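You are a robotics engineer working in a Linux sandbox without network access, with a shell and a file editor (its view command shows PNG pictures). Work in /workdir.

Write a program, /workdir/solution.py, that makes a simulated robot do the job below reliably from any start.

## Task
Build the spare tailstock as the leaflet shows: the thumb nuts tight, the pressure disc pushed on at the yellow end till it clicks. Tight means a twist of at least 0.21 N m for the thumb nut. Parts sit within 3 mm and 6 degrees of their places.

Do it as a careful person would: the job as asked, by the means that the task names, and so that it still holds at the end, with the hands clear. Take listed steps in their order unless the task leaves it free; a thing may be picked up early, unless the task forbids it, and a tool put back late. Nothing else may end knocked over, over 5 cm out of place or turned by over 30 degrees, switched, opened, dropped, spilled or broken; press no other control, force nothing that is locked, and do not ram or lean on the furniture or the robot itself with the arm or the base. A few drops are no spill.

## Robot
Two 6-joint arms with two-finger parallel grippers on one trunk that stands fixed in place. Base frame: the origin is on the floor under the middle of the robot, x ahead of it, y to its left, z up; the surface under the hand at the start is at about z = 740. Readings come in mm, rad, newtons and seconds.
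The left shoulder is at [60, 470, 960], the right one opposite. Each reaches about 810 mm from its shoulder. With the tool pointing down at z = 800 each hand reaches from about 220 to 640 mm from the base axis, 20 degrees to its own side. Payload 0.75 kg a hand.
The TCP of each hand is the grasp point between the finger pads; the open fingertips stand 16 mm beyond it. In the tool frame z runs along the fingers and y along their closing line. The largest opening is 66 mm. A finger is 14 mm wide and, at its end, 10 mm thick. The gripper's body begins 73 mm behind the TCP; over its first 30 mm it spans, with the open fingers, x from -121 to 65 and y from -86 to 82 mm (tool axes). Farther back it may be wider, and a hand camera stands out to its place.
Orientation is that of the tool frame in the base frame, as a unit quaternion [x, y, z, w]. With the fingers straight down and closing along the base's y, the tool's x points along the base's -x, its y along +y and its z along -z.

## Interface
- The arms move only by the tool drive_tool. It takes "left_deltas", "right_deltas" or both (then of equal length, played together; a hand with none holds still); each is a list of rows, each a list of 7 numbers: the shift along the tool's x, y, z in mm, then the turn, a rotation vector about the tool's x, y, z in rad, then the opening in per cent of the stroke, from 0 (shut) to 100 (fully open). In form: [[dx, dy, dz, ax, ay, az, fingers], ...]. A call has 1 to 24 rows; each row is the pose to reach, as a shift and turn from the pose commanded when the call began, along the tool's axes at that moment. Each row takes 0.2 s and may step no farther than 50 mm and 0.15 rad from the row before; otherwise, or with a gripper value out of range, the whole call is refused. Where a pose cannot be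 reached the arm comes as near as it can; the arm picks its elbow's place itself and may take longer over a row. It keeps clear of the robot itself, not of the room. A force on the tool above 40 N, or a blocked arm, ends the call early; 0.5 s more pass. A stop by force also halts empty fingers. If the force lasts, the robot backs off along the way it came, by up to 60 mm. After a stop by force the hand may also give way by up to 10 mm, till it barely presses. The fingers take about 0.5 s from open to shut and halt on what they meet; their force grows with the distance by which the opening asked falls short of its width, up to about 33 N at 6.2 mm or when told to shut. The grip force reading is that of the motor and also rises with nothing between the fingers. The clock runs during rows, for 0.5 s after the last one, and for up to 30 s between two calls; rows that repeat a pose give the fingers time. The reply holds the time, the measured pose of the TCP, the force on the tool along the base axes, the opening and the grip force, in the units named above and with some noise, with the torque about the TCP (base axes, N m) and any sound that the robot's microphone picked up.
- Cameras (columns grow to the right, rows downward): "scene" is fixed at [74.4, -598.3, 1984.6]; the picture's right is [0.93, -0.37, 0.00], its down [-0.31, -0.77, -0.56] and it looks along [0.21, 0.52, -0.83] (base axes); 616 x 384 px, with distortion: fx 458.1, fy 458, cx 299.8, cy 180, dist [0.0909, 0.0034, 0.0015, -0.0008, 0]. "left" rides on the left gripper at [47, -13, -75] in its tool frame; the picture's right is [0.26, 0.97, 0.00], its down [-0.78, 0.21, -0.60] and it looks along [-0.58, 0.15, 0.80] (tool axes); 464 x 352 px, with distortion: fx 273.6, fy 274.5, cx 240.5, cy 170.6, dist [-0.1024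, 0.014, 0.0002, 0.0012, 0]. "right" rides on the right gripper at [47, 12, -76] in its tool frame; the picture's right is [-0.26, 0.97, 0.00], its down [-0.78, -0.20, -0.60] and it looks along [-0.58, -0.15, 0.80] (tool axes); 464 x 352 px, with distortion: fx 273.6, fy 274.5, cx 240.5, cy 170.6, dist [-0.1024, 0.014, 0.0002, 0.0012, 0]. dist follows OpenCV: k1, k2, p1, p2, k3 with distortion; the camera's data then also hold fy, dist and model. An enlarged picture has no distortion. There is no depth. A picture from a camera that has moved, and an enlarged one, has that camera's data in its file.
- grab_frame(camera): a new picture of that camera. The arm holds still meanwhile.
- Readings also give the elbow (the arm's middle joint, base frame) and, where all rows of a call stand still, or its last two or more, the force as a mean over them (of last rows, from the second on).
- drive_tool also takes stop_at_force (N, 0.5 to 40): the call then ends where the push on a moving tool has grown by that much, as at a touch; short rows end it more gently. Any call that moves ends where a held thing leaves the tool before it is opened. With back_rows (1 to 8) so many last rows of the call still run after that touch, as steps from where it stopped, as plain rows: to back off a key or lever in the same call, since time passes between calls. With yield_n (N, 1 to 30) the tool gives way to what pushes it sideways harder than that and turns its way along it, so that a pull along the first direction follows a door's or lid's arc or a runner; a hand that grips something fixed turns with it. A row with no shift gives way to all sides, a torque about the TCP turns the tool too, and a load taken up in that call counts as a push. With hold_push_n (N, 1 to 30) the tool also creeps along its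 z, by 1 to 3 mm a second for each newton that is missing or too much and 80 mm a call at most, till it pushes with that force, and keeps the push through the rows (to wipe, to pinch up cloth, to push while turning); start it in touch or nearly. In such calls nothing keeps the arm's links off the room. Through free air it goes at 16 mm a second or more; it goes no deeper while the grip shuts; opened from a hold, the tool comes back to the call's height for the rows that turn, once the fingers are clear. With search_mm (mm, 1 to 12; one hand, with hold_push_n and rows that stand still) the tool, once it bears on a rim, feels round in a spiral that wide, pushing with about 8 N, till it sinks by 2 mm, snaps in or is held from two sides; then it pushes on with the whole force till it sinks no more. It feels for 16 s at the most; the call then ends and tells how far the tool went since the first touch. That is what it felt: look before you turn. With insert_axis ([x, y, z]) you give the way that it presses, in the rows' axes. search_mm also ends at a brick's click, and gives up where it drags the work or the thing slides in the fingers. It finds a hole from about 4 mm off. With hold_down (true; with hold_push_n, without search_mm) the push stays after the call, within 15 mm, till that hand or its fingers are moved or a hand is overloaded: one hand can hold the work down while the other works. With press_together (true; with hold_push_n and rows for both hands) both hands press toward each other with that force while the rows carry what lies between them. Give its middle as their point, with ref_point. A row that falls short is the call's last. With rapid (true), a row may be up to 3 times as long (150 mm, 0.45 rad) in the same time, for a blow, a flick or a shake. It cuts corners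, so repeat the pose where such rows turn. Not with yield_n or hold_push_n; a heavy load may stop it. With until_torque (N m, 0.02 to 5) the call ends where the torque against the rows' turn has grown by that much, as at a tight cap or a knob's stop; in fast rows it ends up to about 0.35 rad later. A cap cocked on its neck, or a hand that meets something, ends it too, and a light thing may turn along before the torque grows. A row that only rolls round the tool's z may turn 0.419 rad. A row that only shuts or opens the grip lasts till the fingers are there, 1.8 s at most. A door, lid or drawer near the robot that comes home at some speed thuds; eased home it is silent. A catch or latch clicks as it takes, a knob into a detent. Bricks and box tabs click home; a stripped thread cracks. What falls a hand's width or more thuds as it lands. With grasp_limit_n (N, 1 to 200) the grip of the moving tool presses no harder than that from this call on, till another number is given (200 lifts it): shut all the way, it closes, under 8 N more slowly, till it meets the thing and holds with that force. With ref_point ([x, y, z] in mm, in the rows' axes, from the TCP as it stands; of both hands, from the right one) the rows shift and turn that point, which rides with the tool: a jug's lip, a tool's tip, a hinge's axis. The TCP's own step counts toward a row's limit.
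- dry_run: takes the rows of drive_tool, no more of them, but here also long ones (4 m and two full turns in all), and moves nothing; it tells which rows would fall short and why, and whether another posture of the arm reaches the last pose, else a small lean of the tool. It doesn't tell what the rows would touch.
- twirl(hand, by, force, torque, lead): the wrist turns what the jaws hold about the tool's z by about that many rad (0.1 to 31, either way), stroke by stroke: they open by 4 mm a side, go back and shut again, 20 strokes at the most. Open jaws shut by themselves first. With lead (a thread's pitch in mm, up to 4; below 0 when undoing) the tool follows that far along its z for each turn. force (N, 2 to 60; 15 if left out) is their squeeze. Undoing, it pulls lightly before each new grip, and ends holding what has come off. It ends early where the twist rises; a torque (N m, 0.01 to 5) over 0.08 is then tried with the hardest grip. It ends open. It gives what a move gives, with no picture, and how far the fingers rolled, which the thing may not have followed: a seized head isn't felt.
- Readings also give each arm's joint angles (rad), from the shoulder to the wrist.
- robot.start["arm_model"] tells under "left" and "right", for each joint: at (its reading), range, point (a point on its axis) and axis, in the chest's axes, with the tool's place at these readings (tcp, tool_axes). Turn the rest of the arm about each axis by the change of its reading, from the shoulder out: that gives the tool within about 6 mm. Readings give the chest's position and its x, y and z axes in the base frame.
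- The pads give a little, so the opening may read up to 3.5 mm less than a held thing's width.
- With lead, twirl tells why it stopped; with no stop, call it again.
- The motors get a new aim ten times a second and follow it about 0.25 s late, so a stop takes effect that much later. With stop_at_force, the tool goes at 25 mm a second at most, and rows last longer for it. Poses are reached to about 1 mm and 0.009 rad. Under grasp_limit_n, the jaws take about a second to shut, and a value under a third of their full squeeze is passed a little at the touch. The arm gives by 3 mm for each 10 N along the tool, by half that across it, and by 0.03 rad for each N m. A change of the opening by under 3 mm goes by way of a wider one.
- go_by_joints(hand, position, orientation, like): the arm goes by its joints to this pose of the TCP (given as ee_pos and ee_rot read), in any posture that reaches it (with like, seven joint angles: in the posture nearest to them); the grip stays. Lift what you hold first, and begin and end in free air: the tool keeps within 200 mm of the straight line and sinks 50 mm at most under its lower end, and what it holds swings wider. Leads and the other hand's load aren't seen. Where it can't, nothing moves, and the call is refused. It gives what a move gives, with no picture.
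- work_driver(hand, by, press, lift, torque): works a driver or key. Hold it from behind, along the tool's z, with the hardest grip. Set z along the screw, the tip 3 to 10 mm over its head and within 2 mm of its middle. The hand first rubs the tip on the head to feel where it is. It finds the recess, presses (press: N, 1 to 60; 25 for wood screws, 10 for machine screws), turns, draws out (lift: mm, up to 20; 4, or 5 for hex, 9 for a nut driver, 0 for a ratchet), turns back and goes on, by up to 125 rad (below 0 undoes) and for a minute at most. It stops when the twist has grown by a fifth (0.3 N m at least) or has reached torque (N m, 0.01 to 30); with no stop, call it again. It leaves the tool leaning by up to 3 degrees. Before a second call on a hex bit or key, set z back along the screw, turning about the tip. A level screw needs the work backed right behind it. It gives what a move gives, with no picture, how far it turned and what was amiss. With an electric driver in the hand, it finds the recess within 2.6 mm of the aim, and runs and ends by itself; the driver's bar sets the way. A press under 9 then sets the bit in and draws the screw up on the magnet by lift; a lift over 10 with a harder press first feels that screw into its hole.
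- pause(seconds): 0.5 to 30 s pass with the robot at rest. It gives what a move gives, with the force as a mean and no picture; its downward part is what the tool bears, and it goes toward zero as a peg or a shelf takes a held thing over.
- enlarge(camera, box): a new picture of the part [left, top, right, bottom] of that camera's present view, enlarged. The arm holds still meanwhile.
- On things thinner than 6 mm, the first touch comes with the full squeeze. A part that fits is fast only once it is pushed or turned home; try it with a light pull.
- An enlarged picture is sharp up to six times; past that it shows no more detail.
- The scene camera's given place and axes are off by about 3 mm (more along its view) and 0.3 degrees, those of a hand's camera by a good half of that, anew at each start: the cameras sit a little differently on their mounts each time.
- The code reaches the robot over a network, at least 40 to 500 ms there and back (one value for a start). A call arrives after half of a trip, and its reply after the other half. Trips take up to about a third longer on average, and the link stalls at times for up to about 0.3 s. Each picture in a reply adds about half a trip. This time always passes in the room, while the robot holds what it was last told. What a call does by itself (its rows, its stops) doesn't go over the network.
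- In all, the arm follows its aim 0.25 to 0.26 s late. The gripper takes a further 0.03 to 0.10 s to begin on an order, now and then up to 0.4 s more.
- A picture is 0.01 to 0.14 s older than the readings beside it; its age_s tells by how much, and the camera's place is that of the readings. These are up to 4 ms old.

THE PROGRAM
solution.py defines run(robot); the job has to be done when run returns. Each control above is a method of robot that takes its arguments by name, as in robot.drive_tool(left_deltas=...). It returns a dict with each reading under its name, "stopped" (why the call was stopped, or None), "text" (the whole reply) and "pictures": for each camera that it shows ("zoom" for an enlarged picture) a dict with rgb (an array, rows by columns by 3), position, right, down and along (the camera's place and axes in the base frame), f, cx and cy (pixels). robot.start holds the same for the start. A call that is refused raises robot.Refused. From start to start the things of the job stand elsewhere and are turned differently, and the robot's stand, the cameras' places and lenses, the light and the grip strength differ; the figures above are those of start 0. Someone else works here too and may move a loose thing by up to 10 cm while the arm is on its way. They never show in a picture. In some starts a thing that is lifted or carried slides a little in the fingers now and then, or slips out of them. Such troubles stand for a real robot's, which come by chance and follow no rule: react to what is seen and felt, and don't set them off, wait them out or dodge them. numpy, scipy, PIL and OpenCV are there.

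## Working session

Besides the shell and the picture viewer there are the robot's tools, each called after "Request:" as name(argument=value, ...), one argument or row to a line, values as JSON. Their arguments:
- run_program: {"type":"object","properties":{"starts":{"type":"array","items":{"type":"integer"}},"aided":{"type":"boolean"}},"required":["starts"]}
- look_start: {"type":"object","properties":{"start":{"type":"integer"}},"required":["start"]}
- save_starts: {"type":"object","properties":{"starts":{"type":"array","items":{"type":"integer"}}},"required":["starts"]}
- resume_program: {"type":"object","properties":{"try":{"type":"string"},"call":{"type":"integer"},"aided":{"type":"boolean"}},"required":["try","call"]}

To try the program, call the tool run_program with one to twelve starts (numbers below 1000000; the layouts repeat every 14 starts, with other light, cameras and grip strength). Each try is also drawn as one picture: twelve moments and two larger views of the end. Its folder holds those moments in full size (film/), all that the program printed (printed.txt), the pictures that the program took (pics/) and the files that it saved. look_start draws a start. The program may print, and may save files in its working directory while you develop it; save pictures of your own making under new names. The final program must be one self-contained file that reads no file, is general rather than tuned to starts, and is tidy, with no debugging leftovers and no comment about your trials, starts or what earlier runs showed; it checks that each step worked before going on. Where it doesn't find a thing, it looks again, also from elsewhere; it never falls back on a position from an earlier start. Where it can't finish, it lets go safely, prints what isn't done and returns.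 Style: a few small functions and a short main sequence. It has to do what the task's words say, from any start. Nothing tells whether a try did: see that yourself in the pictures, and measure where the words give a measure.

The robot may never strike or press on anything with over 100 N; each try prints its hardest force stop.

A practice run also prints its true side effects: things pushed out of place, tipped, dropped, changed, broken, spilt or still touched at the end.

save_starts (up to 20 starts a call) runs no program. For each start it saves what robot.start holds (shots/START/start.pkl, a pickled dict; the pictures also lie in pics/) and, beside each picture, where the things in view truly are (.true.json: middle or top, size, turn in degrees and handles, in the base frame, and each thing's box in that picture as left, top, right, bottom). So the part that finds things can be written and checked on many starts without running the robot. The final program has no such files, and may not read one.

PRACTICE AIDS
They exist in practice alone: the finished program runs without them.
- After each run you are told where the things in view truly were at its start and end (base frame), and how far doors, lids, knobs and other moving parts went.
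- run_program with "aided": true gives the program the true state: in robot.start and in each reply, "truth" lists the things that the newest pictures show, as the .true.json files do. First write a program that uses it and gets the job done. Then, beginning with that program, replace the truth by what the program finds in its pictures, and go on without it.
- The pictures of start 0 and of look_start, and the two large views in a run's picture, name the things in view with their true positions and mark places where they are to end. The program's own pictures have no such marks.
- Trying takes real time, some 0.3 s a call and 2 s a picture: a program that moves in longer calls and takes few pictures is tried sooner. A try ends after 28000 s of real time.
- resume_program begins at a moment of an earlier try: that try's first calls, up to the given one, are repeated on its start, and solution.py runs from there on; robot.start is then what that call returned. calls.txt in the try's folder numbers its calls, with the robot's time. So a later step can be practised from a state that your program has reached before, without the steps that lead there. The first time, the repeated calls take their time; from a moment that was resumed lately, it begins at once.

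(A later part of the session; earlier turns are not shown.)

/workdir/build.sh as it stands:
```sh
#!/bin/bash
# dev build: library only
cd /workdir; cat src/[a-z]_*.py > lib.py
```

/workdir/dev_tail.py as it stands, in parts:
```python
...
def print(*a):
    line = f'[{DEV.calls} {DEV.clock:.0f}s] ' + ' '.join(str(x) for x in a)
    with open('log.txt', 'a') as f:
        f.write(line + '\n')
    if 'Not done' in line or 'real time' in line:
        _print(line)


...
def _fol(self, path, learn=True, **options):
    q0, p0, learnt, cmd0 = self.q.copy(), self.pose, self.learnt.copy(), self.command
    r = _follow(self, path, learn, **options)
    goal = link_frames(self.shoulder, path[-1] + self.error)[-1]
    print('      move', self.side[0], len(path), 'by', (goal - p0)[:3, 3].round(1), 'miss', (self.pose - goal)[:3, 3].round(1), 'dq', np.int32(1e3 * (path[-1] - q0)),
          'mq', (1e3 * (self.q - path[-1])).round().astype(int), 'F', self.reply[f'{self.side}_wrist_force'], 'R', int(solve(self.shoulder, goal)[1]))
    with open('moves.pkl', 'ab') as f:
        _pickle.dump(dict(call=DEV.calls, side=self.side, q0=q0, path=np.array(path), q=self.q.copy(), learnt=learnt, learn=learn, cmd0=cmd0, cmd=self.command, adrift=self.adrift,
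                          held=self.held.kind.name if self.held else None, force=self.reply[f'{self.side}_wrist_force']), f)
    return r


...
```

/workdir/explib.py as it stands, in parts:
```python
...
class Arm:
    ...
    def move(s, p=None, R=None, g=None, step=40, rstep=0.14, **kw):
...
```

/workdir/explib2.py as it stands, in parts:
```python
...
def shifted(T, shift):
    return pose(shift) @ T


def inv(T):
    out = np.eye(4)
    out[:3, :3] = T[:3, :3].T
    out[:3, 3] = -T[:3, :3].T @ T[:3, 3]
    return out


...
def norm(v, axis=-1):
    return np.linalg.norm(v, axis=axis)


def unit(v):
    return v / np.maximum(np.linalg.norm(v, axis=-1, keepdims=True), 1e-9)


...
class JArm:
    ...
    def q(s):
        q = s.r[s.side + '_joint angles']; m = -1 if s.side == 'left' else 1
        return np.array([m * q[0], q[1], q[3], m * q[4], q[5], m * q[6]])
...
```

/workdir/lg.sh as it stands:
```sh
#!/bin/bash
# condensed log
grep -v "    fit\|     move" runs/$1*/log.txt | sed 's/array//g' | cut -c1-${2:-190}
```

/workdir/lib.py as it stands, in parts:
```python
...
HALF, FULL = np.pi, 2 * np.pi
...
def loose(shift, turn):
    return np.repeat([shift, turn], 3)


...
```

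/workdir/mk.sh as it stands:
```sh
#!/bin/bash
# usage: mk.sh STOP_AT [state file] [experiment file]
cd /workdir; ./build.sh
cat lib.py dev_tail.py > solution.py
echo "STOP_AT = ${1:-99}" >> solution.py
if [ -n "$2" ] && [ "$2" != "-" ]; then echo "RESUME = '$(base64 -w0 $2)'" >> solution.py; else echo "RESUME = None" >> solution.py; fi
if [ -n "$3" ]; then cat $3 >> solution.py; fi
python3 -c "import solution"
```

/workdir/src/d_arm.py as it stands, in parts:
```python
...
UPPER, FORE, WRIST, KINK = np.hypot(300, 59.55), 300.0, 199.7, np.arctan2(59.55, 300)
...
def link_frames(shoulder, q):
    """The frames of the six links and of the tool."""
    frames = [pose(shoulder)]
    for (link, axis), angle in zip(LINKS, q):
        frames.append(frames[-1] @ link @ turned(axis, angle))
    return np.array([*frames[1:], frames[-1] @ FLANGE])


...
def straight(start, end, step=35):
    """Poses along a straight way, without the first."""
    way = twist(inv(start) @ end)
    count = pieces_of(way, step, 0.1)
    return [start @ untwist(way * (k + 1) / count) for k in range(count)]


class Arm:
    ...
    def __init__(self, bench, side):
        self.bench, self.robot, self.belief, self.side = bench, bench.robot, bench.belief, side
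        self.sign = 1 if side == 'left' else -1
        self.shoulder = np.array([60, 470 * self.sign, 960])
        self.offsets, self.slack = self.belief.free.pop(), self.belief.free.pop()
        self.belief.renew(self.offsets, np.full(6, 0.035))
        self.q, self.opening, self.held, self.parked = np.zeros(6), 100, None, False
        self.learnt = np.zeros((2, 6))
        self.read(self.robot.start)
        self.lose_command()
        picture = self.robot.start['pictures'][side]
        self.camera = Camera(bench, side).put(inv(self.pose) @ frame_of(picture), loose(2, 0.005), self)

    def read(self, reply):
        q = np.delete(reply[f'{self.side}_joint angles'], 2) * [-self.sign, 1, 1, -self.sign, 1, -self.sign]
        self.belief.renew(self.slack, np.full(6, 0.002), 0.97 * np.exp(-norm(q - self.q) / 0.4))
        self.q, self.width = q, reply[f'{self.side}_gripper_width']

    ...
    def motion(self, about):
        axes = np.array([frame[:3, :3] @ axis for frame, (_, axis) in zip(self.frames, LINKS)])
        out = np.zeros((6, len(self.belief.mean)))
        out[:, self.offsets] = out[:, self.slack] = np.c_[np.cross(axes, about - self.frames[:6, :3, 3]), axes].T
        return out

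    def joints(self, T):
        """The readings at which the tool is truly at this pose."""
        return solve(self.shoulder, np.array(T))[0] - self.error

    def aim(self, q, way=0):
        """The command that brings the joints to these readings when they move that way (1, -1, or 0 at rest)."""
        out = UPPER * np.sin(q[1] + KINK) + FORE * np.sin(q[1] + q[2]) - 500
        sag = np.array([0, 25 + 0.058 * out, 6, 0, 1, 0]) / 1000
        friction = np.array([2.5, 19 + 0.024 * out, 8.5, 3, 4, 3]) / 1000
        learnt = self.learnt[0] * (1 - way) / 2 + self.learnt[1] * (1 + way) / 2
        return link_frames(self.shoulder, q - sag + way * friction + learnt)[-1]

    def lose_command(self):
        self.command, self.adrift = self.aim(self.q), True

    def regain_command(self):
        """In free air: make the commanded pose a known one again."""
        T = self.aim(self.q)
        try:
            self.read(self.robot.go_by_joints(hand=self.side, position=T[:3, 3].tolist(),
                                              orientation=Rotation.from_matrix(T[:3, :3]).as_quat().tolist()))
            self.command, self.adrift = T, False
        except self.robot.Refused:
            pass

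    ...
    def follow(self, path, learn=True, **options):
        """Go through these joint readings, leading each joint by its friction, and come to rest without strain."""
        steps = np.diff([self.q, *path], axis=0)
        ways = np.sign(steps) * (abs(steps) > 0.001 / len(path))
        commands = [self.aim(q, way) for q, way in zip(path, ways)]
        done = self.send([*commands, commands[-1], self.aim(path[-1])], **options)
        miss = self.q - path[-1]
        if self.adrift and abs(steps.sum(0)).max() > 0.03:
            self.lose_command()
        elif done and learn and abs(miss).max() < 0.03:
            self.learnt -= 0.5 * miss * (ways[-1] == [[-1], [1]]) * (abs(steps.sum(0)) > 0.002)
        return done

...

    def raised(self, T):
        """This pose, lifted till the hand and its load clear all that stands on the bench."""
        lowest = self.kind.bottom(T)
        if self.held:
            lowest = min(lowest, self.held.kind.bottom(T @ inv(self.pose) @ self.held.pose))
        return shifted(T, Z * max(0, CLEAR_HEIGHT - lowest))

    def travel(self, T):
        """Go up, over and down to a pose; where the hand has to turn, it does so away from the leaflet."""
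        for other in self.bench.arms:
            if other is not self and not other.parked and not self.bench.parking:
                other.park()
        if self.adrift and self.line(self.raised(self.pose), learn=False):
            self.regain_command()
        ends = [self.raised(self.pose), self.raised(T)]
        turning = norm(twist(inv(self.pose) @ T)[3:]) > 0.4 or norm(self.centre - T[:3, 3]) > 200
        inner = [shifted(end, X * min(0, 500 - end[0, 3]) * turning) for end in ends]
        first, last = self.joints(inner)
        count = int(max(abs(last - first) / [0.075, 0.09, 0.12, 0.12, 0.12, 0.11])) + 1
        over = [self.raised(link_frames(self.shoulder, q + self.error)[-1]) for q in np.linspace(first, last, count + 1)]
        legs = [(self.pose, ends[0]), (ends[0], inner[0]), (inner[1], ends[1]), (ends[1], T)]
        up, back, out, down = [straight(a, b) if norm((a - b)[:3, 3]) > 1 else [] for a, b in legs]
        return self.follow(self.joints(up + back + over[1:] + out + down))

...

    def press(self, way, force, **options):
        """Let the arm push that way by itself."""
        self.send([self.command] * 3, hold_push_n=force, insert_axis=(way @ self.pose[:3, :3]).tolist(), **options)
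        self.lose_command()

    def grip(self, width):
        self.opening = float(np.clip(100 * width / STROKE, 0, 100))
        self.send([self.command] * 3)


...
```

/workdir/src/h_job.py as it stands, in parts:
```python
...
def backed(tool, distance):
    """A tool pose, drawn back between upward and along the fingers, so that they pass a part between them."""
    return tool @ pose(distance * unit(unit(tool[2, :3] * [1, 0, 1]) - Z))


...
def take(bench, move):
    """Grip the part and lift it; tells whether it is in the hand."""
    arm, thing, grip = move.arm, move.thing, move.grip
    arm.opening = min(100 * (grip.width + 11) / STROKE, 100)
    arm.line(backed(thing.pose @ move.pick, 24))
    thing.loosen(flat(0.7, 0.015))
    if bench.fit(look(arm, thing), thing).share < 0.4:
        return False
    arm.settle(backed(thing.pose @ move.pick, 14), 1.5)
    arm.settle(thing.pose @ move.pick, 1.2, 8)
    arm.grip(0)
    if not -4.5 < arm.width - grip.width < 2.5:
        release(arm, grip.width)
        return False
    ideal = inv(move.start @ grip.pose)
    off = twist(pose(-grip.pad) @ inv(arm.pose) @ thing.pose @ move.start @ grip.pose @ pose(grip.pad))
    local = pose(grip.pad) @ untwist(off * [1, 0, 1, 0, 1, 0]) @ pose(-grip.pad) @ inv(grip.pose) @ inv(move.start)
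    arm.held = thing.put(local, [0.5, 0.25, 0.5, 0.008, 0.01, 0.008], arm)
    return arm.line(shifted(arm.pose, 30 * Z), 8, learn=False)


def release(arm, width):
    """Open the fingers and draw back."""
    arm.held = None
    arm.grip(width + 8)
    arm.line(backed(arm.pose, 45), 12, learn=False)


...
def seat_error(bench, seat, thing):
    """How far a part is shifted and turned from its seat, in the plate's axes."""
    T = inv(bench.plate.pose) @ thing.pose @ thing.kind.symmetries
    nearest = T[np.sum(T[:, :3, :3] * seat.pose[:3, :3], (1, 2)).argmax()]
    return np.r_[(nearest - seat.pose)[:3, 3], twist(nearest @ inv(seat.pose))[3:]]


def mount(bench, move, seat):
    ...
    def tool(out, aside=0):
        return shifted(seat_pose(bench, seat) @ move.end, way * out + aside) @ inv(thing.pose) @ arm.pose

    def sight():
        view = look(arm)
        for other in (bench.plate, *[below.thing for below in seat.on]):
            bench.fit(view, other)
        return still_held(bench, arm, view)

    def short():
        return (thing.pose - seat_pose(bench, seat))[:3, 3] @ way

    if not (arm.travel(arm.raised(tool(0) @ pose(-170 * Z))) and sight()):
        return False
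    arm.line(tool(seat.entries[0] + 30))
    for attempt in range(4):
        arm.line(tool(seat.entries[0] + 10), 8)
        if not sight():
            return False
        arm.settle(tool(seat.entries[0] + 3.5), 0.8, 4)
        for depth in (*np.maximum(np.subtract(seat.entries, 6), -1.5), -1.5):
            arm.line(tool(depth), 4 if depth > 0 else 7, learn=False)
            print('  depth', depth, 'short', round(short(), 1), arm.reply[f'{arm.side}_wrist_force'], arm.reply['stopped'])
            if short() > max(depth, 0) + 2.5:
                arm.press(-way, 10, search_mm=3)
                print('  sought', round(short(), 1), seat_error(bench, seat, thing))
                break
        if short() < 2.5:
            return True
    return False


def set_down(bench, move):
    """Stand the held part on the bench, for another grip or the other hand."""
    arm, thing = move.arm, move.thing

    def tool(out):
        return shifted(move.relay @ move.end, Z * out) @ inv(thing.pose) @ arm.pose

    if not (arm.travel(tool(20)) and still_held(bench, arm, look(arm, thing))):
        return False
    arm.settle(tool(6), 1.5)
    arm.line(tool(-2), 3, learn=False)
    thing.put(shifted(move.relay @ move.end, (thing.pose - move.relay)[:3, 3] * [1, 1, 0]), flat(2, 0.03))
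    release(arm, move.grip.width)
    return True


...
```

```bash
cd /workdir; python3 - <<'E'
import re
p='src/d_arm.py'; s=open(p).read()
s=s.replace("""        self.learnt = np.zeros((2, 6))
""","""        self.learnt, self.doubt = np.zeros(15), np.diag(np.repeat([3, 0.004, 0.002], [3, 6, 6]) ** 2)
""")
a=s.index("    def aim(self"); b=s.index("    def lose_command")
s=s[:a]+'''    def aim(self, q, way=0):
        """The command that brings the joints to these readings when they move that way (1, -1, or 0 at rest)."""
        out = UPPER * np.sin(q[1] + KINK) + FORE * np.sin(q[1] + q[2]) - 500
        sag = np.array([0, 25 + 0.058 * out, 5, 0, 2, 0]) / 1000
        friction = np.array([2.5, 19 + 0.024 * out, 9, 3, 5, 3]) / 1000
        shift, lift, drag = np.split(self.learnt, [3, 9])
        return shifted(link_frames(self.shoulder, q - sag + lift + way * (friction + drag))[-1], shift)

    def learn(self, miss, way, distance):
        """Put the miss of the joints down to a shift of the aim, to their sag and to their friction."""
        J = self.motion(self.centre)[:, self.offsets]
        miss, causes = J @ miss, np.c_[np.eye(6, 3), J, J * way]
        noise = np.diag(loose(0.7, 0.004) ** 2) + (J * np.where(way, 0.001, 0.01) ** 2) @ J.T
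        jump = max(miss[:3] @ miss[:3] - 9, 0.05)
        self.doubt += np.diag(np.repeat([jump, 0.002 ** 2 * min(distance, 1), 0.0002 ** 2], [3, 6, 6]))
        gain = self.doubt @ causes.T @ np.linalg.inv(causes @ self.doubt @ causes.T + noise)
        self.learnt, self.doubt = self.learnt - gain @ miss, self.doubt - gain @ causes @ self.doubt

'''+s[b:]
a=s.index("        miss = self.q - path[-1]"); b=s.index("    def raised")
s=s[:a]+'''        miss, distance = self.q - path[-1], abs(steps).sum(0).max()
        if done and learn and abs(miss).max() < 0.1:
            self.learn(miss, ways[-1], distance)
        return done

    def line(self, *poses, step=20, **options):
        legs = [straight(a, b, step) for a, b in zip([self.pose, *poses], poses)]
        return self.follow(self.joints(sum(legs, [])), **options)

    def settle(self, T, way, within):
        """Come to a pose in free air along a way; if it is missed sideways, draw back and come again."""
        for attempt in range(4):
            if not self.line(*[shifted(T, -8 * way)] * bool(attempt), T, step=5):
                return False
            if norm(np.cross(self.centre - T[:3, 3], way)) < within * (1 + attempt / 4):
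                break
        return True

'''+s[b:]
a=s.index("    def press"); b=s.index("    def grip")
s=s[:a]+'''    def sweep(self, T, way, radius):
        """Bear lightly toward a pose that something blocks, and circle about it, so that the load finds its way."""
        across = unit(np.cross(way, X))
        angles = np.linspace(0, 1.25 * FULL, 21)[:, None]
        circle = np.minimum(1, 0.35 + angles / 2) * (np.cos(angles) * across + np.sin(angles) * np.cross(way, across))
        self.follow(self.joints([shifted(T, radius * shift) for shift in circle]), learn=False)

'''+s[b:]
open(p,'w').write(s)

p='src/h_job.py'; s=open(p).read()
s=s.replace("""    arm.settle(backed(thing.pose @ move.pick, 14), 1.5)
    arm.settle(thing.pose @ move.pick, 1.2, 8)
""","""    tool = thing.pose @ move.pick
    arm.settle(backed(tool, 14), unit(tool - backed(tool, 14))[:3, 3] * 0 + unit((tool - backed(tool, 14))[:3, 3]), 1.8)
    arm.line(tool, step=6, learn=False)
""").replace("unit(tool - backed(tool, 14))[:3, 3] * 0 + ","")
s=s.replace("30 * Z), 8, learn=False)","30 * Z), step=8)").replace("45), 12, learn=False)","45), step=12)")
a=s.index("    arm.line(tool(seat.entries[0] + 30))"); b=s.index("def set_down")
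s=s[:a]+'''    arm.line(tool(seat.entries[0] + 30))
    for attempt in range(3):
        arm.line(tool(seat.entries[0] + 12), step=6)
        if not sight():
            return False
        arm.settle(tool(seat.entries[0] + 4), -way, 1.0)
        print('  over', seat_error(bench, seat, thing) * [1, 1, 1, 57, 57, 57])
        for entry in (*seat.entries, 2):
            for radius in (0, 3.5, 5):
                if radius:
                    arm.sweep(tool(entry - 6), way, radius)
                arm.line(tool(entry - 6), step=4 if entry > 2 else 7, learn=False)
                print('  entry', entry, 'radius', radius, seat_error(bench, seat, thing) * [1, 1, 1, 57, 57, 57])
                if short() < max(entry - 2.5, 2.5):
                    break
            else:
                break
        if short() < 2.5:
            return True
    return False


'''+s[b:]
s=s.replace("arm.settle(tool(6), 1.5)\n    arm.line(tool(-2), 3, learn=False)","arm.line(tool(8), step=6)\n    arm.line(tool(-2), step=3, learn=False)")
open(p,'w').write(s)
E
grep -n "line(\|settle(" src/*.py | cut -c1-150; sed -i 's/^        if self.adrift and self.line(self.raised(self.pose), learn=False):/        if self.adrift and (self.raised(self.pose)[2, 3] < self.centre[2] + 5 or self.line(self.raised(self.pose))):/' src/d_arm.py; ./mk.sh 9
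```

```text
src/a_geom.py:142:    def outline(self, eye, step):
src/c_sight.py:163:        ends, share = solid.outline(eye, step * max(norm(eye - solid.centre), 80) / self.lens[0, 0])
src/d_arm.py:165:    def line(self, *poses, step=20, **options):
src/d_arm.py:169:    def settle(self, T, way, within):
src/d_arm.py:172:            if not self.line(*[shifted(T, -8 * way)] * bool(attempt), T, step=5):
src/d_arm.py:190:        if self.adrift and self.line(self.raised(self.pose), learn=False):
src/h_job.py:78:    arm.line(backed(thing.pose @ move.pick, 24))
src/h_job.py:83:    arm.settle(backed(tool, 14), unit((tool - backed(tool, 14))[:3, 3]), 1.8)
src/h_job.py:84:    arm.line(tool, step=6, learn=False)
src/h_job.py:93:    return arm.line(shifted(arm.pose, 30 * Z), step=8)
src/h_job.py:100:    arm.line(backed(arm.pose, 45), step=12)
src/h_job.py:147:    arm.line(tool(seat.entries[0] + 30))
src/h_job.py:149:        arm.line(tool(seat.entries[0] + 12), step=6)
src/h_job.py:152:        arm.settle(tool(seat.entries[0] + 4), -way, 1.0)
src/h_job.py:158:                arm.line(tool(entry - 6), step=4 if entry > 2 else 7, learn=False)
src/h_job.py:178:    arm.line(tool(8), step=6)
src/h_job.py:179:    arm.line(tool(-2), step=3, learn=False)
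```

```bash
cd /workdir; python3 - <<'E'
p='src/d_arm.py'; s=open(p).read()
s=s.replace("""        q = np.delete(reply[f'{self.side}_joint angles'], 2) * [-self.sign""","""        self.angles = reply[f'{self.side}_joint angles']
        q = np.delete(self.angles, 2) * [-self.sign""")
s=s.replace('''        """In free air: make the commanded pose a known one again."""
        T = self.aim(self.q)
''','''        """Rise a little, in free air, and so make the commanded pose a known one again."""
        T = self.aim(self.joints(shifted(self.pose, 25 * Z)))
''')
s=s.replace("position=T[:3, 3].tolist(),\n","position=T[:3, 3].tolist(), like=self.angles,\n")
open(p,'w').write(s)
E
sed -i "s/'F', self.reply\[f'{self.side}_wrist_force'\], 'R'/'shift', self.learnt[:3].round(1), 'F', self.reply[f'{self.side}_wrist_force'], 'R'/" dev_tail.py; ./mk.sh 9
```

```text
(no output)
```

Request:
run_program(
  starts=[0,2,4,7],
)

```text
start 0: the program ran to its end; ended at 634 s after 296 calls; force stops 0; side effects: none; picture: runs/018_start0/film.png
truly, at the start (base frame, mm): 
truly, at the end (base frame, mm): bearing half middle [441.0, 199.0, 782.0], turned 90.0 degrees; bearing half middle [441.0, 199.0, 803.0], turned -90.0 degrees; bearing block middle [440.0, 99.0, 777.0], turned -90.0 degrees; bearing cap middle [441.0, 99.0, 817.0], turned 90.0 degrees; bearing half middle [441.0, 99.0, 782.0], turned 90.0 degrees; bearing half middle [441.0, 99.0, 803.0], turned 90.0 degrees; bearing block middle [441.0, 200.0, 777.0], turned -90.0 degrees; bearing cap middle [441.0, 199.0, 817.0], turned 90.0 degrees; steel spindle middle [441.0, 133.0, 792.0], turned -180.0 degrees; thumb nut middle [254.0, -12.0, 753.0], turned 16.0 degrees; thumb nut middle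 [492.0, -51.0, 753.0], turned -15.0 degrees; thumb nut middle [329.0, -144.0, 762.0], turned 47.0 degrees; thumb nut middle [310.0, -321.0, 753.0], turned 55.0 degrees; pressure disc middle [572.0, 79.0, 777.0], turned -180.0 degrees; spindle rest middle [577.0, 196.0, 755.0], turned -93.0 degrees; leaflet middle [743.0, 217.0, 873.0], turned -87.0 degrees
[296 634s] Not done: dev stop
[296 634s] real time 510

start 2: the program ran to its end; ended at 386 s after 221 calls; force stops 14, the hardest at 40 N; side effects: ts spindle is still touched; picture: runs/018_start2/film.png
truly, at the start (base frame, mm): 
truly, at the end (base frame, mm): 
[221 384s] Not done: found no part for it that can be picked up
[221 384s] real time 400

start 4: the program ran to its end; ended at 508 s after 255 calls; force stops 0; side effects: none; picture: runs/018_start4/film.png
truly, at the start (base frame, mm): 
truly, at the end (base frame, mm): bearing half middle [441.0, 150.0, 782.0], turned -89.0 degrees; bearing half middle [441.0, 150.0, 803.0], turned 90.0 degrees; bearing block middle [441.0, 150.0, 777.0], turned -90.0 degrees; bearing cap middle [441.0, 150.0, 817.0], turned -90.0 degrees; bearing half middle [439.0, 251.0, 782.0], turned 91.0 degrees; bearing half middle [440.0, 252.0, 803.0], turned 90.0 degrees; bearing block middle [439.0, 251.0, 777.0], turned -90.0 degrees; bearing cap middle [455.0, 206.0, 802.0], turned 92.0 degrees; steel spindle middle [440.0, 185.0, 792.0], turned -179.0 degrees; thumb nut middle [431.0, -20.0, 753.0], turned -172.0 degrees; thumb nut middle [294.0, 28.0, 753.0], turned -175.0 degrees; thumb nut middle [354.0, -87.0, 762.0], turned -134.0 degrees; thumb nut middle [328.0, -224.0, 753.0], turned -137.0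 degrees; pressure disc middle [600.0, 138.0, 777.0], turned -165.0 degrees; spindle rest middle [573.0, 252.0, 755.0], turned -77.0 degrees; nut board middle [335.0, -80.0, 748.0], turned -90.0 degrees
[255 508s] Not done: dev stop
[255 508s] real time 455

start 7: the program ran to its end; ended at 271 s after 123 calls; force stops 1, the hardest at 40 N; side effects: ts spindle is still touched; picture: runs/018_start7/film.png
truly, at the start (base frame, mm): bearing half middle [559.0, 400.0, 750.0], turned 127.0 degrees; bearing half middle [427.0, -152.0, 750.0], turned -82.0 degrees; bearing block middle [322.0, 499.0, 761.0], turned -158.0 degrees; bearing cap middle [631.0, -231.0, 759.0], turned 17.0 degrees; bearing half middle [459.0, 497.0, 750.0], turned 0.0 degrees; bearing half middle [497.0, -119.0, 750.0], turned -109.0 degrees; bearing block middle [306.0, 275.0, 761.0], turned -36.0 degrees; bearing cap middle [514.0, 30.0, 759.0], turned -79.0 degrees; steel spindle middle [623.0, 235.0, 773.0], turned 179.0 degrees; thumb nut middle [411.0, 4.0, 753.0], turned -173.0 degrees; thumb nut middle [289.0, -59.0, 753.0], turned -113.0 degrees; thumb nut middle [490.0, -55.0, 753.0], turned 101.0 degrees; thumb nut middle [421.0, -218.0, 753.0], turned -135.0 degrees; pressure disc middle [621.0, 73.0, 777.0], turned -178.0 degrees; nut board middle [335.0, -80.0, 748.0], turned -90.0 degrees; spindle rest middle [621.0, 191.0, 755.0], turned -91.0 degrees
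truly, at the end (base frame, mm): bearing half middle [440.0, 249.0, 782.0], turned 90.0 degrees; bearing half middle [427.0, -152.0, 750.0], turned -82.0 degrees; bearing block middle [440.0, 149.0, 777.0], turned -90.0 degrees; bearing cap middle [631.0, -231.0, 759.0], turned 17.0 degrees; bearing half middle [441.0, 149.0, 782.0], turned -90.0 degrees; bearing half middle [497.0, -119.0, 750.0], turned -109.0 degrees; bearing block middle [439.0, 249.0, 777.0], turned -90.0 degrees; bearing cap middle [514.0, 30.0, 759.0], turned -79.0 degrees; steel spindle middle [611.0, 240.0, 811.0], turned 166.0 degrees; thumb nut middle [411.0, 4.0, 753.0], turned -173.0 degrees; thumb nut middle [289.0, -59.0, 753.0], turned -113.0 degrees; thumb nut middle [490.0, -55.0, 753.0], turned 101.0 degrees; thumb nut middle [421.0, -218.0, 753.0], turned -135.0 degrees; pressure disc middle [620.0, 73.0, 777.0], turned -178.0 degrees; spindle rest middle [620.0, 191.0, 755.0], turned -90.0 degrees; leaflet middle [818.0, 248.0, 873.0], turned -90.0 degrees
[123 271s] Not done: not mounted
[123 271s] real time 223
```

```bash
cd /workdir; ./lg.sh 018_start0 150 | grep -v inspect | head -90
```

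```text
[13 15s] survey pla[440 143] spi[578 190] nut[ 347 -123] blo[500 366] blo[307 202] cap[ 485 -253] cap[605 -76] she[345 343] she[382 574]F she[ 456 -19
[28 73s] ===== 0 a block real 70 errors [-0.2  0.2 -0.5  0.1  0.5 -2.7] [-0.7 -0.3 -0.1  1.4  1.9  0.4]
[30 78s] take block left at [500. 370. 761.] tool z [ 0.  0. -1.] cost 2.1 relay None
[36 88s]   taken True width 27.4 of 28
[43 101s]   over [-0.96  0.41 71.57  0.14  0.12 -0.12]
[44 103s]   entry 66.4 radius 0 [ 0.1   0.28 61.14  0.03  0.15  0.14]
[45 106s]   entry 2 radius 0 [ 0.3  -0.27  0.41  0.02 -0.16 -0.08]
[48 109s] seated a block [-0.1  0.1  0.1] [ 0.  -0.1 -0. ]
[48 109s] ===== 1 a block real 98 errors [-0.3  0.1 -0.3  0.1  0.3 -2.9] [-0.7 -0.4  0.2  1.5  1.8  0.2]
[50 114s] take block left at [303. 206. 761.] tool z [-0. -0. -1.] cost 2.1 relay None
[56 124s]   taken True width 27.8 of 28
[62 134s]   over [-0.3  -0.05 70.15 -0.11 -0.06  0.03]
[63 136s]   entry 66.4 radius 0 [-0.27  0.59 60.73  0.14  0.03  0.06]
[64 138s]   entry 2 radius 0 [ 0.58  0.4   0.21  0.01 -0.13 -0.06]
[67 142s] seated a block [0.5 0.4 0. ] [ 0.2 -0.1 -0.1]
[67 142s] ===== 2 a lower shell real 123 errors [-0.3  0.  -0.1  0.1  0.2 -3.1] [-0.7 -0.5  0.2  1.5  1.8  0.2]
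[69 148s] take shell left at [344. 347. 750.] tool z [ 0.  0. -1.] cost 2.0 relay None
[75 160s]   taken True width 37.0 of 37.2
[81 170s]   over [-0.37  0.38 30.08  0.05  0.01 -0.37]
[82 172s]   entry 25.8 radius 0 [ 0.4  -0.31 21.23 -0.1  -0.15 -0.08]
[83 174s]   entry 2 radius 0 [ 1.36 -0.88  0.67 -0.2  -0.35 -0.14]
[86 177s] seated a lower shell [ 1.3 -1.2  0.6] [-0.2 -0.1 -0.2]
[86 177s] ===== 3 a lower shell real 158 errors [-0.3  0.   0.   0.1  0.2 -3. ] [-0.6 -0.4  0.2  1.4  1.8  0.2]
[90 192s] take shell left at [381. 578. 750.] tool z [-0.  0. -1.] cost 2.0 relay None
[96 203s]   taken True width 36.6 of 37.2
[103 215s]   over [-0.68  0.51 29.02  0.09  0.24  0.04]
[104 217s]   entry 25.8 radius 0 [ 0.73  0.46 20.08  0.12 -0.06 -0.41]
[105 219s]   entry 2 radius 0 [ 0.87 -0.43  0.32 -0.25 -0.3   0.09]
[108 222s] seated a lower shell [ 1.  -0.4  0.4] [-0.2 -0.  -0. ]
[108 222s] ===== 4 the spindle real 200 errors [-0.3 -0.1 -0.   0.1  0.2 -3.1] [-0.6 -0.5  0.2  1.5  1.8  0.2]
[110 228s] take spindle left at [581. 236. 773.] tool z [ 0.34 -0.02 -0.94] cost 2.2 relay None
[116 238s]   taken True width 19.5 of 20
[122 248s]   over [ 1.69 -0.27 19.75  0.13 -0.1   0.06]
[123 249s]   entry 15 radius 0 [ 1.42  0.01  8.86  0.19 -0.02  0.07]
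[124 251s]   entry 2 radius 0 [ 0.92 -0.46  0.29 -0.11 -0.06  0.01]
[127 254s] seated the spindle [ 0.9 -0.3  0.2] [-0.1 -0.   0. ]
[127 254s] ===== 5 an upper shell real 225 errors [-0.4  0.  -0.1  0.1  0.2 -3.1] [-0.7 -0.6  0.4  1.5  1.7  0.1]
[131 271s] take shell right at [ 453. -191.  750.] tool z [ 0.08 -0.04 -1.  ] cost 5.0 relay [300.  40. 761.]
[137 284s]   taken True width 37.2 of 37.2
[149 316s] take shell left at [299.  39. 750.] tool z [ 0.  0. -1.] cost 2.9 relay None
[155 328s]   taken True width 34.6 of 34.3
[161 339s]   over [-0.39  0.28 20.65 -0.04 -0.1  -0.01]
[162 341s]   entry 15 radius 0 [ 0.06 -0.44  8.62 -0.12 -0.1  -0.1 ]
[163 342s]   entry 5 radius 0 [ 0.52 -0.65  0.89 -0.09 -0.14 -0.35]
[164 344s]   entry 2 radius 0 [ 0.97  0.13  0.35 -0.13 -0.11 -0.21]
[167 347s] seated an upper shell [ 1.1 -0.3  0.2] [-0.   0.1 -0.1]
[167 347s] ===== 6 an upper shell real 297 errors [-0.2  0.  -0.1  0.1  0.3 -3.1] [-0.8 -0.3  0.   1.6  1.7 -0.2]
[172 364s] take shell right at [ 479. -111.  750.] tool z [ 0.08  0.04 -1.  ] cost 5.0 relay [300.  40. 761.]
[178 374s]   taken True width 37.0 of 37.2
[190 408s] take shell left at [299.  41. 750.] tool z [-0.  0. -1.] cost 3.0 relay None
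[196 417s]   taken True width 34.4 of 34.3
[204 436s]   over [ 0.86 -0.23 18.46  0.12  0.09 -0.08]
[205 437s]   entry 15 radius 0 [ 0.15  0.31  9.12  0.15  0.13 -0.19]
[206 439s]   entry 5 radius 0 [ 0.52  0.08  0.38  0.05 -0.02 -0.19]
[207 440s]   entry 2 radius 0 [ 1.28  0.08  0.39 -0.17 -0.08 -0.26]
[210 443s] seated an upper shell [1.2 0.2 0.5] [ 0.   0.2 -0.2]
[210 443s] ===== 7 a cap real 364 errors [-0.2  0.  -0.1  0.1  0.3 -3.2] [-0.8 -0.2 -0.1  1.6  1.8 -0.2]
[214 458s] take cap right at [ 478. -251.  759.] tool z [ 0.  0. -1.] cost 4.7 relay [340.  10. 740.]
[220 468s]   taken True width 27.4 of 28
[233 505s] take cap left at [340.  10. 759.] tool z [ 0.  0. -1.] cost 2.6 relay None
[239 516s]   taken True width 27.7 of 28
[246 527s]   over [ 0.97  0.33 25.96  0.28  0.12 -0.35]
[247 528s]   entry 24.4 radius 0 [ 1.31 -0.61 18.13 -0.15 -0.17 -0.31]
[248 530s]   entry 15.8 radius 0 [ 1.62 -0.91 10.86 -0.15 -0.17 -0.19]
[249 532s]   entry 2 radius 0 [ 0.92 -0.82  2.09 -0.3  -0.17 -0.03]
[252 535s] seated a cap [ 0.9 -0.7  2.1] [-0.4 -0.8  0.1]
[252 535s] ===== 8 a cap real 432 errors [-0.2  0.  -0.1  0.1  0.2 -3.1] [-0.7 -0.2 -0.   1.5  1.8 -0.1]
[257 555s] take cap right at [603. -76. 759.] tool z [ 0.39  0.32 -0.87] cost 5.9 relay [310.  60. 740.]
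[263 566s]   taken True width 27.3 of 28
[275 596s] take cap left at [310.  61. 759.] tool z [-0.  0. -1.] cost 2.7 relay None
[281 606s]   taken True width 27.8 of 28
[288 620s]   over [ 0.87  0.27 27.85 -0.02  0.2  -0.22]
[289 621s]   entry 24.4 radius 0 [ 1.44 -0.67 22.45 -0.22 -0.08  0.14]
[291 628s]   entry 24.4 radius 3.5 [ 0.61 -0.18 19.63  0.11  0.03 -0.08]
[292 630s]   entry 15.8 radius 0 [ 1.32 -0.77  9.44 -0.1   0.16 -0.16]
[293 631s]   entry 2 radius 0 [ 1.67 -0.72  1.59 -0.28 -0.2  -0.06]
[296 634s] seated a cap [ 1.3 -0.6  2. ] [-0.4 -1.   0.1]
[296 634s] ===== 9 a thumb nut real 510 errors [-0.3  0.1 -0.1  0.1  0.2 -3.2] [-0.7 -0.2 -0.1  1.5  1.9 -0.1]
[296 634s] Not done: dev stop
[296 634s] real time 510
```

View /workdir/runs/018_start0/film.png

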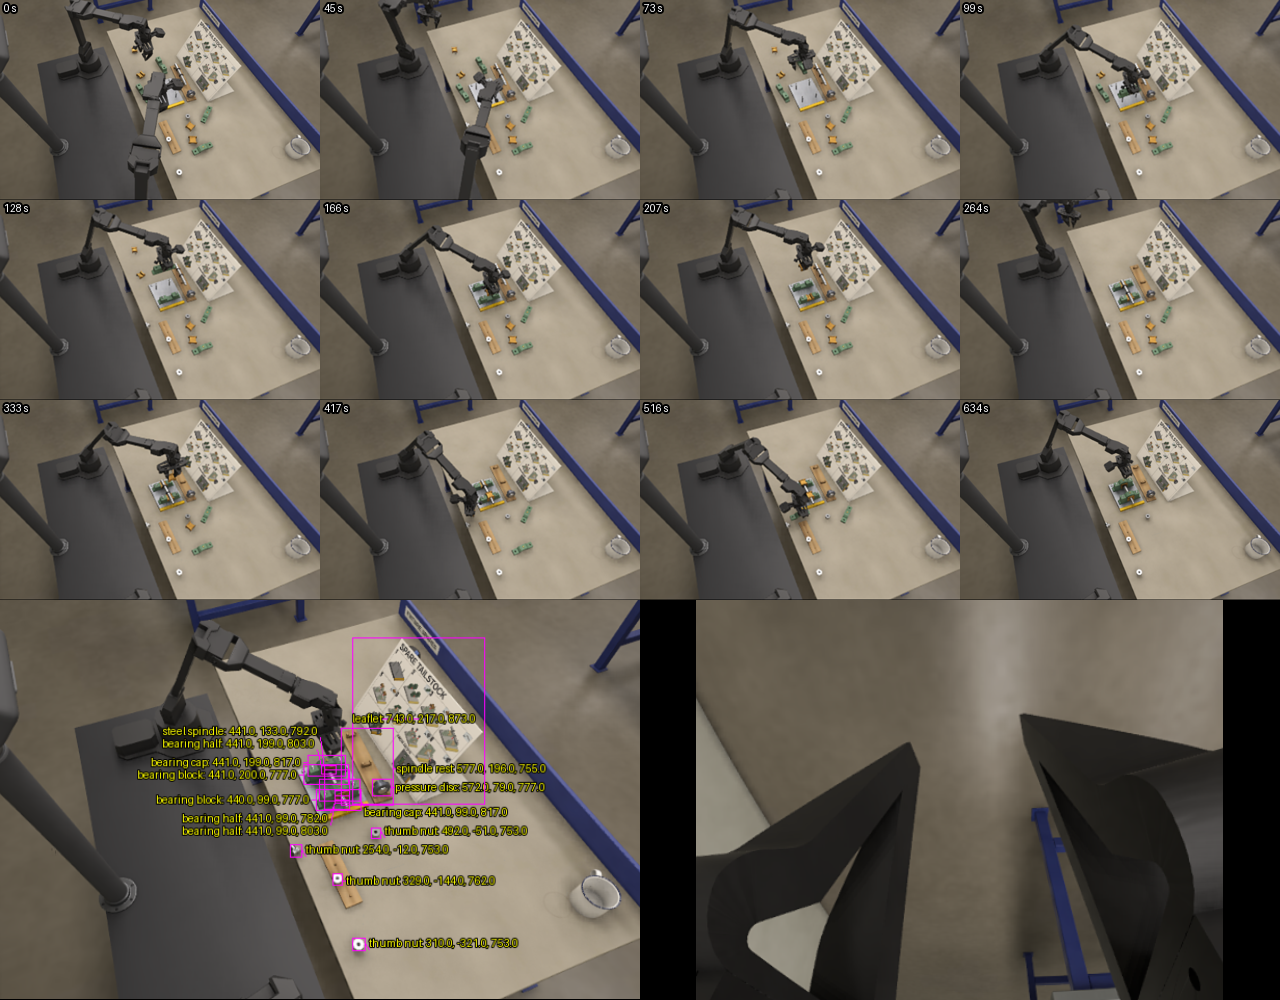

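```bash
cd /workdir; ./lg.sh 018_start2 220 | grep -v "entry\|over" | head -48;  echo; ./lg.sh 018_start7 200 | tail -12; tail -8 runs/018_start7/log.txt | cut -c1-220
```

```text
[14 16s] survey pla[440  -4] spi[571 -33] nut[ 336 -282] blo[373 307] blo[569 159] cap[301 -91] cap[ 451 -458] she[ 418 -316]F she[582 306] she[ 554 -379]F she[344 196] dis[ 564 -150]S spi[575  11]S nut[ 273 -228] nut[ 4
[30 74s] ===== 0 a block real 71 errors [-1.2  0.2 -0.2  2.1 -0.1  0.7] [-0.8  0.1 -0.   1.4  1.7 -3.8]
[32 80s] inspect block left [373. 307. 761.] -> [(([375.1, 308.6, 761. ]), 1.0)]
[32 80s] take block left at [375. 309. 761.] tool z [-0.11 -0.32 -0.94] cost 3.5 relay None
[38 90s]   taken True width 40.7 of 40.5
[54 122s] seated a block [-0.7  0.4  0.5] [-0.3  0.2 -0. ]
[54 122s] ===== 1 a block real 106 errors [-1.  -0.1  0.5  2.1 -0.5  0.8] [-0.7  0.1 -0.1  1.4  1.8 -3.7]
[56 128s] inspect block left [569. 159. 761.] -> [(([568.9, 159.6, 761.1]), 1.0)]
[56 128s] take block left at [569. 160. 761.] tool z [ 0.17 -0.   -0.98] cost 2.7 relay None
[62 138s]   taken True width 28.2 of 28
[73 156s] seated a block [ 0.8 -0.9  0.3] [-0.1 -0.2 -0.1]
[73 156s] ===== 2 a lower shell real 132 errors [-0.9 -0.1  0.5  2.1 -0.6  1. ] [-0.8  0.4 -0.5  1.4  1.9 -3.8]
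[76 170s] inspect shell left [344. 196. 750.] -> [(([339.1, 195.8, 750.4]), 1.0)]
[76 170s] take shell left at [339. 196. 750.] tool z [-0.   -0.42 -0.91] cost 3.9 relay None
[83 184s]   taken True width 37.1 of 37.2
[96 211s] seated a lower shell [ 0.7 -0.2  1.5] [-0.1 -0.5 -0.1]
[96 211s] ===== 3 a lower shell real 180 errors [-0.9  0.1  0.2  2.  -0.4  1.2] [-0.9  0.3 -0.4  1.4  1.9 -3.8]
[98 218s] inspect shell left [582. 306. 750.] -> [(([583.5, 307.5, 750.4]), 1.0)]
[98 218s] take shell left at [584. 307. 750.] tool z [ 0.17  0.19 -0.97] cost 2.8 relay None
[104 229s]   taken True width 37.1 of 37.2
[117 251s] seated a lower shell [ 1.  -0.3  0.7] [-0.1 -0.2 -0.1]
[117 251s] ===== 4 the spindle real 215 errors [-0.9  0.   0.2  2.  -0.5  1.2] [-0.9  0.3 -0.5  1.4  1.9 -3.8]
[123 274s] inspect spindle right [574.   9. 773.] -> [(([574.4,  10.8, 773.1]), 0.0)]
[123 274s] take spindle right at [574.  11. 773.] tool z [ 0.63  0.29 -0.72] cost 4.9 relay None
[130 287s] STOPPED drive_tool stopped in row 6 (right hand): the force on the tool passed its limit at 40 N (the readings are from after the stop); the commanded pose is now the measured one
[130 287s] TEXT drive_tool ['stops so far: 1, the hardest at 40 N', 'stopped in row 6 (right hand): the force on the tool passed its limit at 40 N (the readings are from after the stop); the commanded pose is now the mea
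[130 287s]   taken False width 19.7 of 20
[131 289s] TEXT drive_tool ['stops so far: 1, the hardest at 40 N']
[132 290s] STOPPED drive_tool stopped in row 5 (right hand): the force on the tool passed its limit at 40 N (the readings are from after the stop); the commanded pose is now the measured one
[132 290s] TEXT drive_tool ['stops so far: 2, the hardest at 40 N', 'stopped in row 5 (right hand): the force on the tool passed its limit at 40 N (the readings are from after the stop); the commanded pose is now the mea
[133 292s] STOPPED drive_tool stopped in row 4 (right hand): the force on the tool passed its limit at 40 N (the readings are from after the stop); the commanded pose is now the measured one
[133 292s] TEXT drive_tool ['stops so far: 3, the hardest at 40 N', 'stopped in row 4 (right hand): the force on the tool passed its limit at 40 N (the readings are from after the stop); the commanded pose is now the mea
[141 292s] survey pla[438  -3] spi[570 -34] nut[ 336 -282] cap[ 451 -458] cap[301 -91] she[ 418 -316]F she[ 554 -379]F dis[ 555 -157]S nut[ 273 -228] nut[ 413 -163] nut[ 286 -335] nut[ 315 -286] missing []
[142 301s] TEXT drive_tool ['stops so far: 3, the hardest at 40 N']
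[143 302s] STOPPED drive_tool stopped in row 4 (right hand): the force on the tool passed its limit at 40 N (the readings are from after the stop); the commanded pose is now the measured one
[143 302s] TEXT drive_tool ['stops so far: 4, the hardest at 40 N', 'stopped in row 4 (right hand): the force on the tool passed its limit at 40 N (the readings are from after the stop); the commanded pose is now the mea
[144 304s] STOPPED drive_tool stopped in row 4 (right hand): the force on the tool passed its limit at 40 N (the readings are from after the stop); the commanded pose is now the measured one
[144 304s] TEXT drive_tool ['stops so far: 5, the hardest at 40 N', 'stopped in row 4 (right hand): the force on the tool passed its limit at 40 N (the readings are from after the stop); the commanded pose is now the mea
[152 304s] survey pla[438  -3] spi[570 -34] nut[ 336 -282] cap[ 451 -458] cap[301 -91] she[ 418 -316]F she[ 554 -379]F dis[ 551 -160]S nut[ 273 -228] nut[ 413 -163] nut[ 286 -334] nut[ 316 -286] missing []
[153 313s] TEXT drive_tool ['stops so far: 5, the hardest at 40 N']
[154 315s] STOPPED drive_tool stopped in row 5 (right hand): the force on the tool passed its limit at 40 N (the readings are from after the stop); the commanded pose is now the measured one
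[154 315s] TEXT drive_tool ['stops so far: 6, the hardest at 40 N', 'stopped in row 5 (right hand): the force on the tool passed its limit at 40 N (the readings are from after the stop); the commanded pose is now the mea
[155 316s] STOPPED drive_tool stopped in row 5 (right hand): the force on the tool passed its limit at 40 N (the readings are from after the stop); the commanded pose is now the measured one
[155 316s] TEXT drive_tool ['stops so far: 7, the hardest at 40 N', 'stopped in row 5 (right hand): the force on the tool passed its limit at 40 N (the readings are from after the stop); the commanded pose is now the mea
[163 316s] survey pla[438  -3] spi[570 -34] nut[ 336 -282] cap[ 451 -458] cap[301 -91] she[ 418 -316]F she[ 554 -379]F dis[ 549 -160]S nut[ 273 -228] nut[ 413 -163] nut[ 286 -334] nut[ 315 -286] missing []
[164 326s] TEXT drive_tool ['stops so far: 7, the hardest at 40 N']
[165 328s] STOPPED drive_tool stopped in row 4 (right hand): the force on the tool passed its limit at 40 N (the readings are from after the stop); the commanded pose is now the measured one
[165 328s] TEXT drive_tool ['stops so far: 8, the hardest at 40 N', 'stopped in row 4 (right hand): the force on the tool passed its limit at 40 N (the readings are from after the stop); the commanded pose is now the mea

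[108 244s]   over [-0.84 -1.03 29.28 -0.02  0.16 -0.45]
[109 245s]   entry 25.8 radius 0 [-1.2  -1.21 20.58 -0.18  0.06 -0.53]
[110 247s]   entry 2 radius 0 [ 0.58 -1.51  1.99 -0.25 -0.55 -0.2 ]
[113 251s] seated a lower shell [ 0.7 -1.   1.7] [-0.1 -0.5 -0.3]
[113 251s] ===== 4 the spindle real 209 errors [-0.2 -0.2  0.3  3.   0.3 -1.2] [ 0.5  0.6 -0.9  0.1 -1.1 -1.1]
[116 258s] inspect spindle left [630. 241. 773.] -> [(([623.2, 243.7, 773.2]), -0.0)]
[116 258s] take spindle left at [623. 244. 773.] tool z [ 0.34 -0.   -0.94] cost 2.2 relay None
[122 270s]   taken True width 19.3 of 20
[123 271s] STOPPED drive_tool stopped in row 4 (left hand): the force on the tool passed its limit at 40 N (the readings are from after the stop); the commanded pose is now the measured one
[123 271s] TEXT drive_tool ['stops so far: 1, the hardest at 40 N', 'stopped in row 4 (left hand): the force on the tool passed its limit at 40 N (the readings are from after the stop); the commanded 
[123 271s] Not done: not mounted
[123 271s] real time 223
[120 266s]       move l 3 by [  5.4   0.9 -13.6] miss [0.3 0.1 0.6] dq [  5  40 -30   0 -10   1] mq [ 1  0 -2 -4  2  5] shift [0.7 0.3 0.2] F [-7.1, 3.0, -1.7] R 538
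[122 270s]       move l 4 by [-0.1 -0.1 29.9] miss [ -4.6   2.6 -13.5] dq [  0 -50  -9 -10  59  15] mq [ 0 19  7  3  2 -5] shift [ 3.9  0.5 10.4] F [1.6, 0.0, -8.9] R 539
[122 270s]   taken True width 19.3 of 20
[123 271s] STOPPED drive_tool stopped in row 4 (left hand): the force on the tool passed its limit at 40 N (the readings are from after the stop); the commanded pose is now the measured one
[123 271s] TEXT drive_tool ['stops so far: 1, the hardest at 40 N', 'stopped in row 4 (left hand): the force on the tool passed its limit at 40 N (the readings are from after the stop); the commanded pose is now the meas
[123 271s]       move l 12 by [-175.2  -56.2  173.3] miss [ 168.3   58.8 -151.2] dq [-202 -457  170 -185  573 -118] mq [ 202  456 -264  165 -388  155] shift [ 3.9  0.5 10.4] F [5.6, -2.7, -2.0] R 513
[123 271s] Not done: not mounted
[123 271s] real time 223
```

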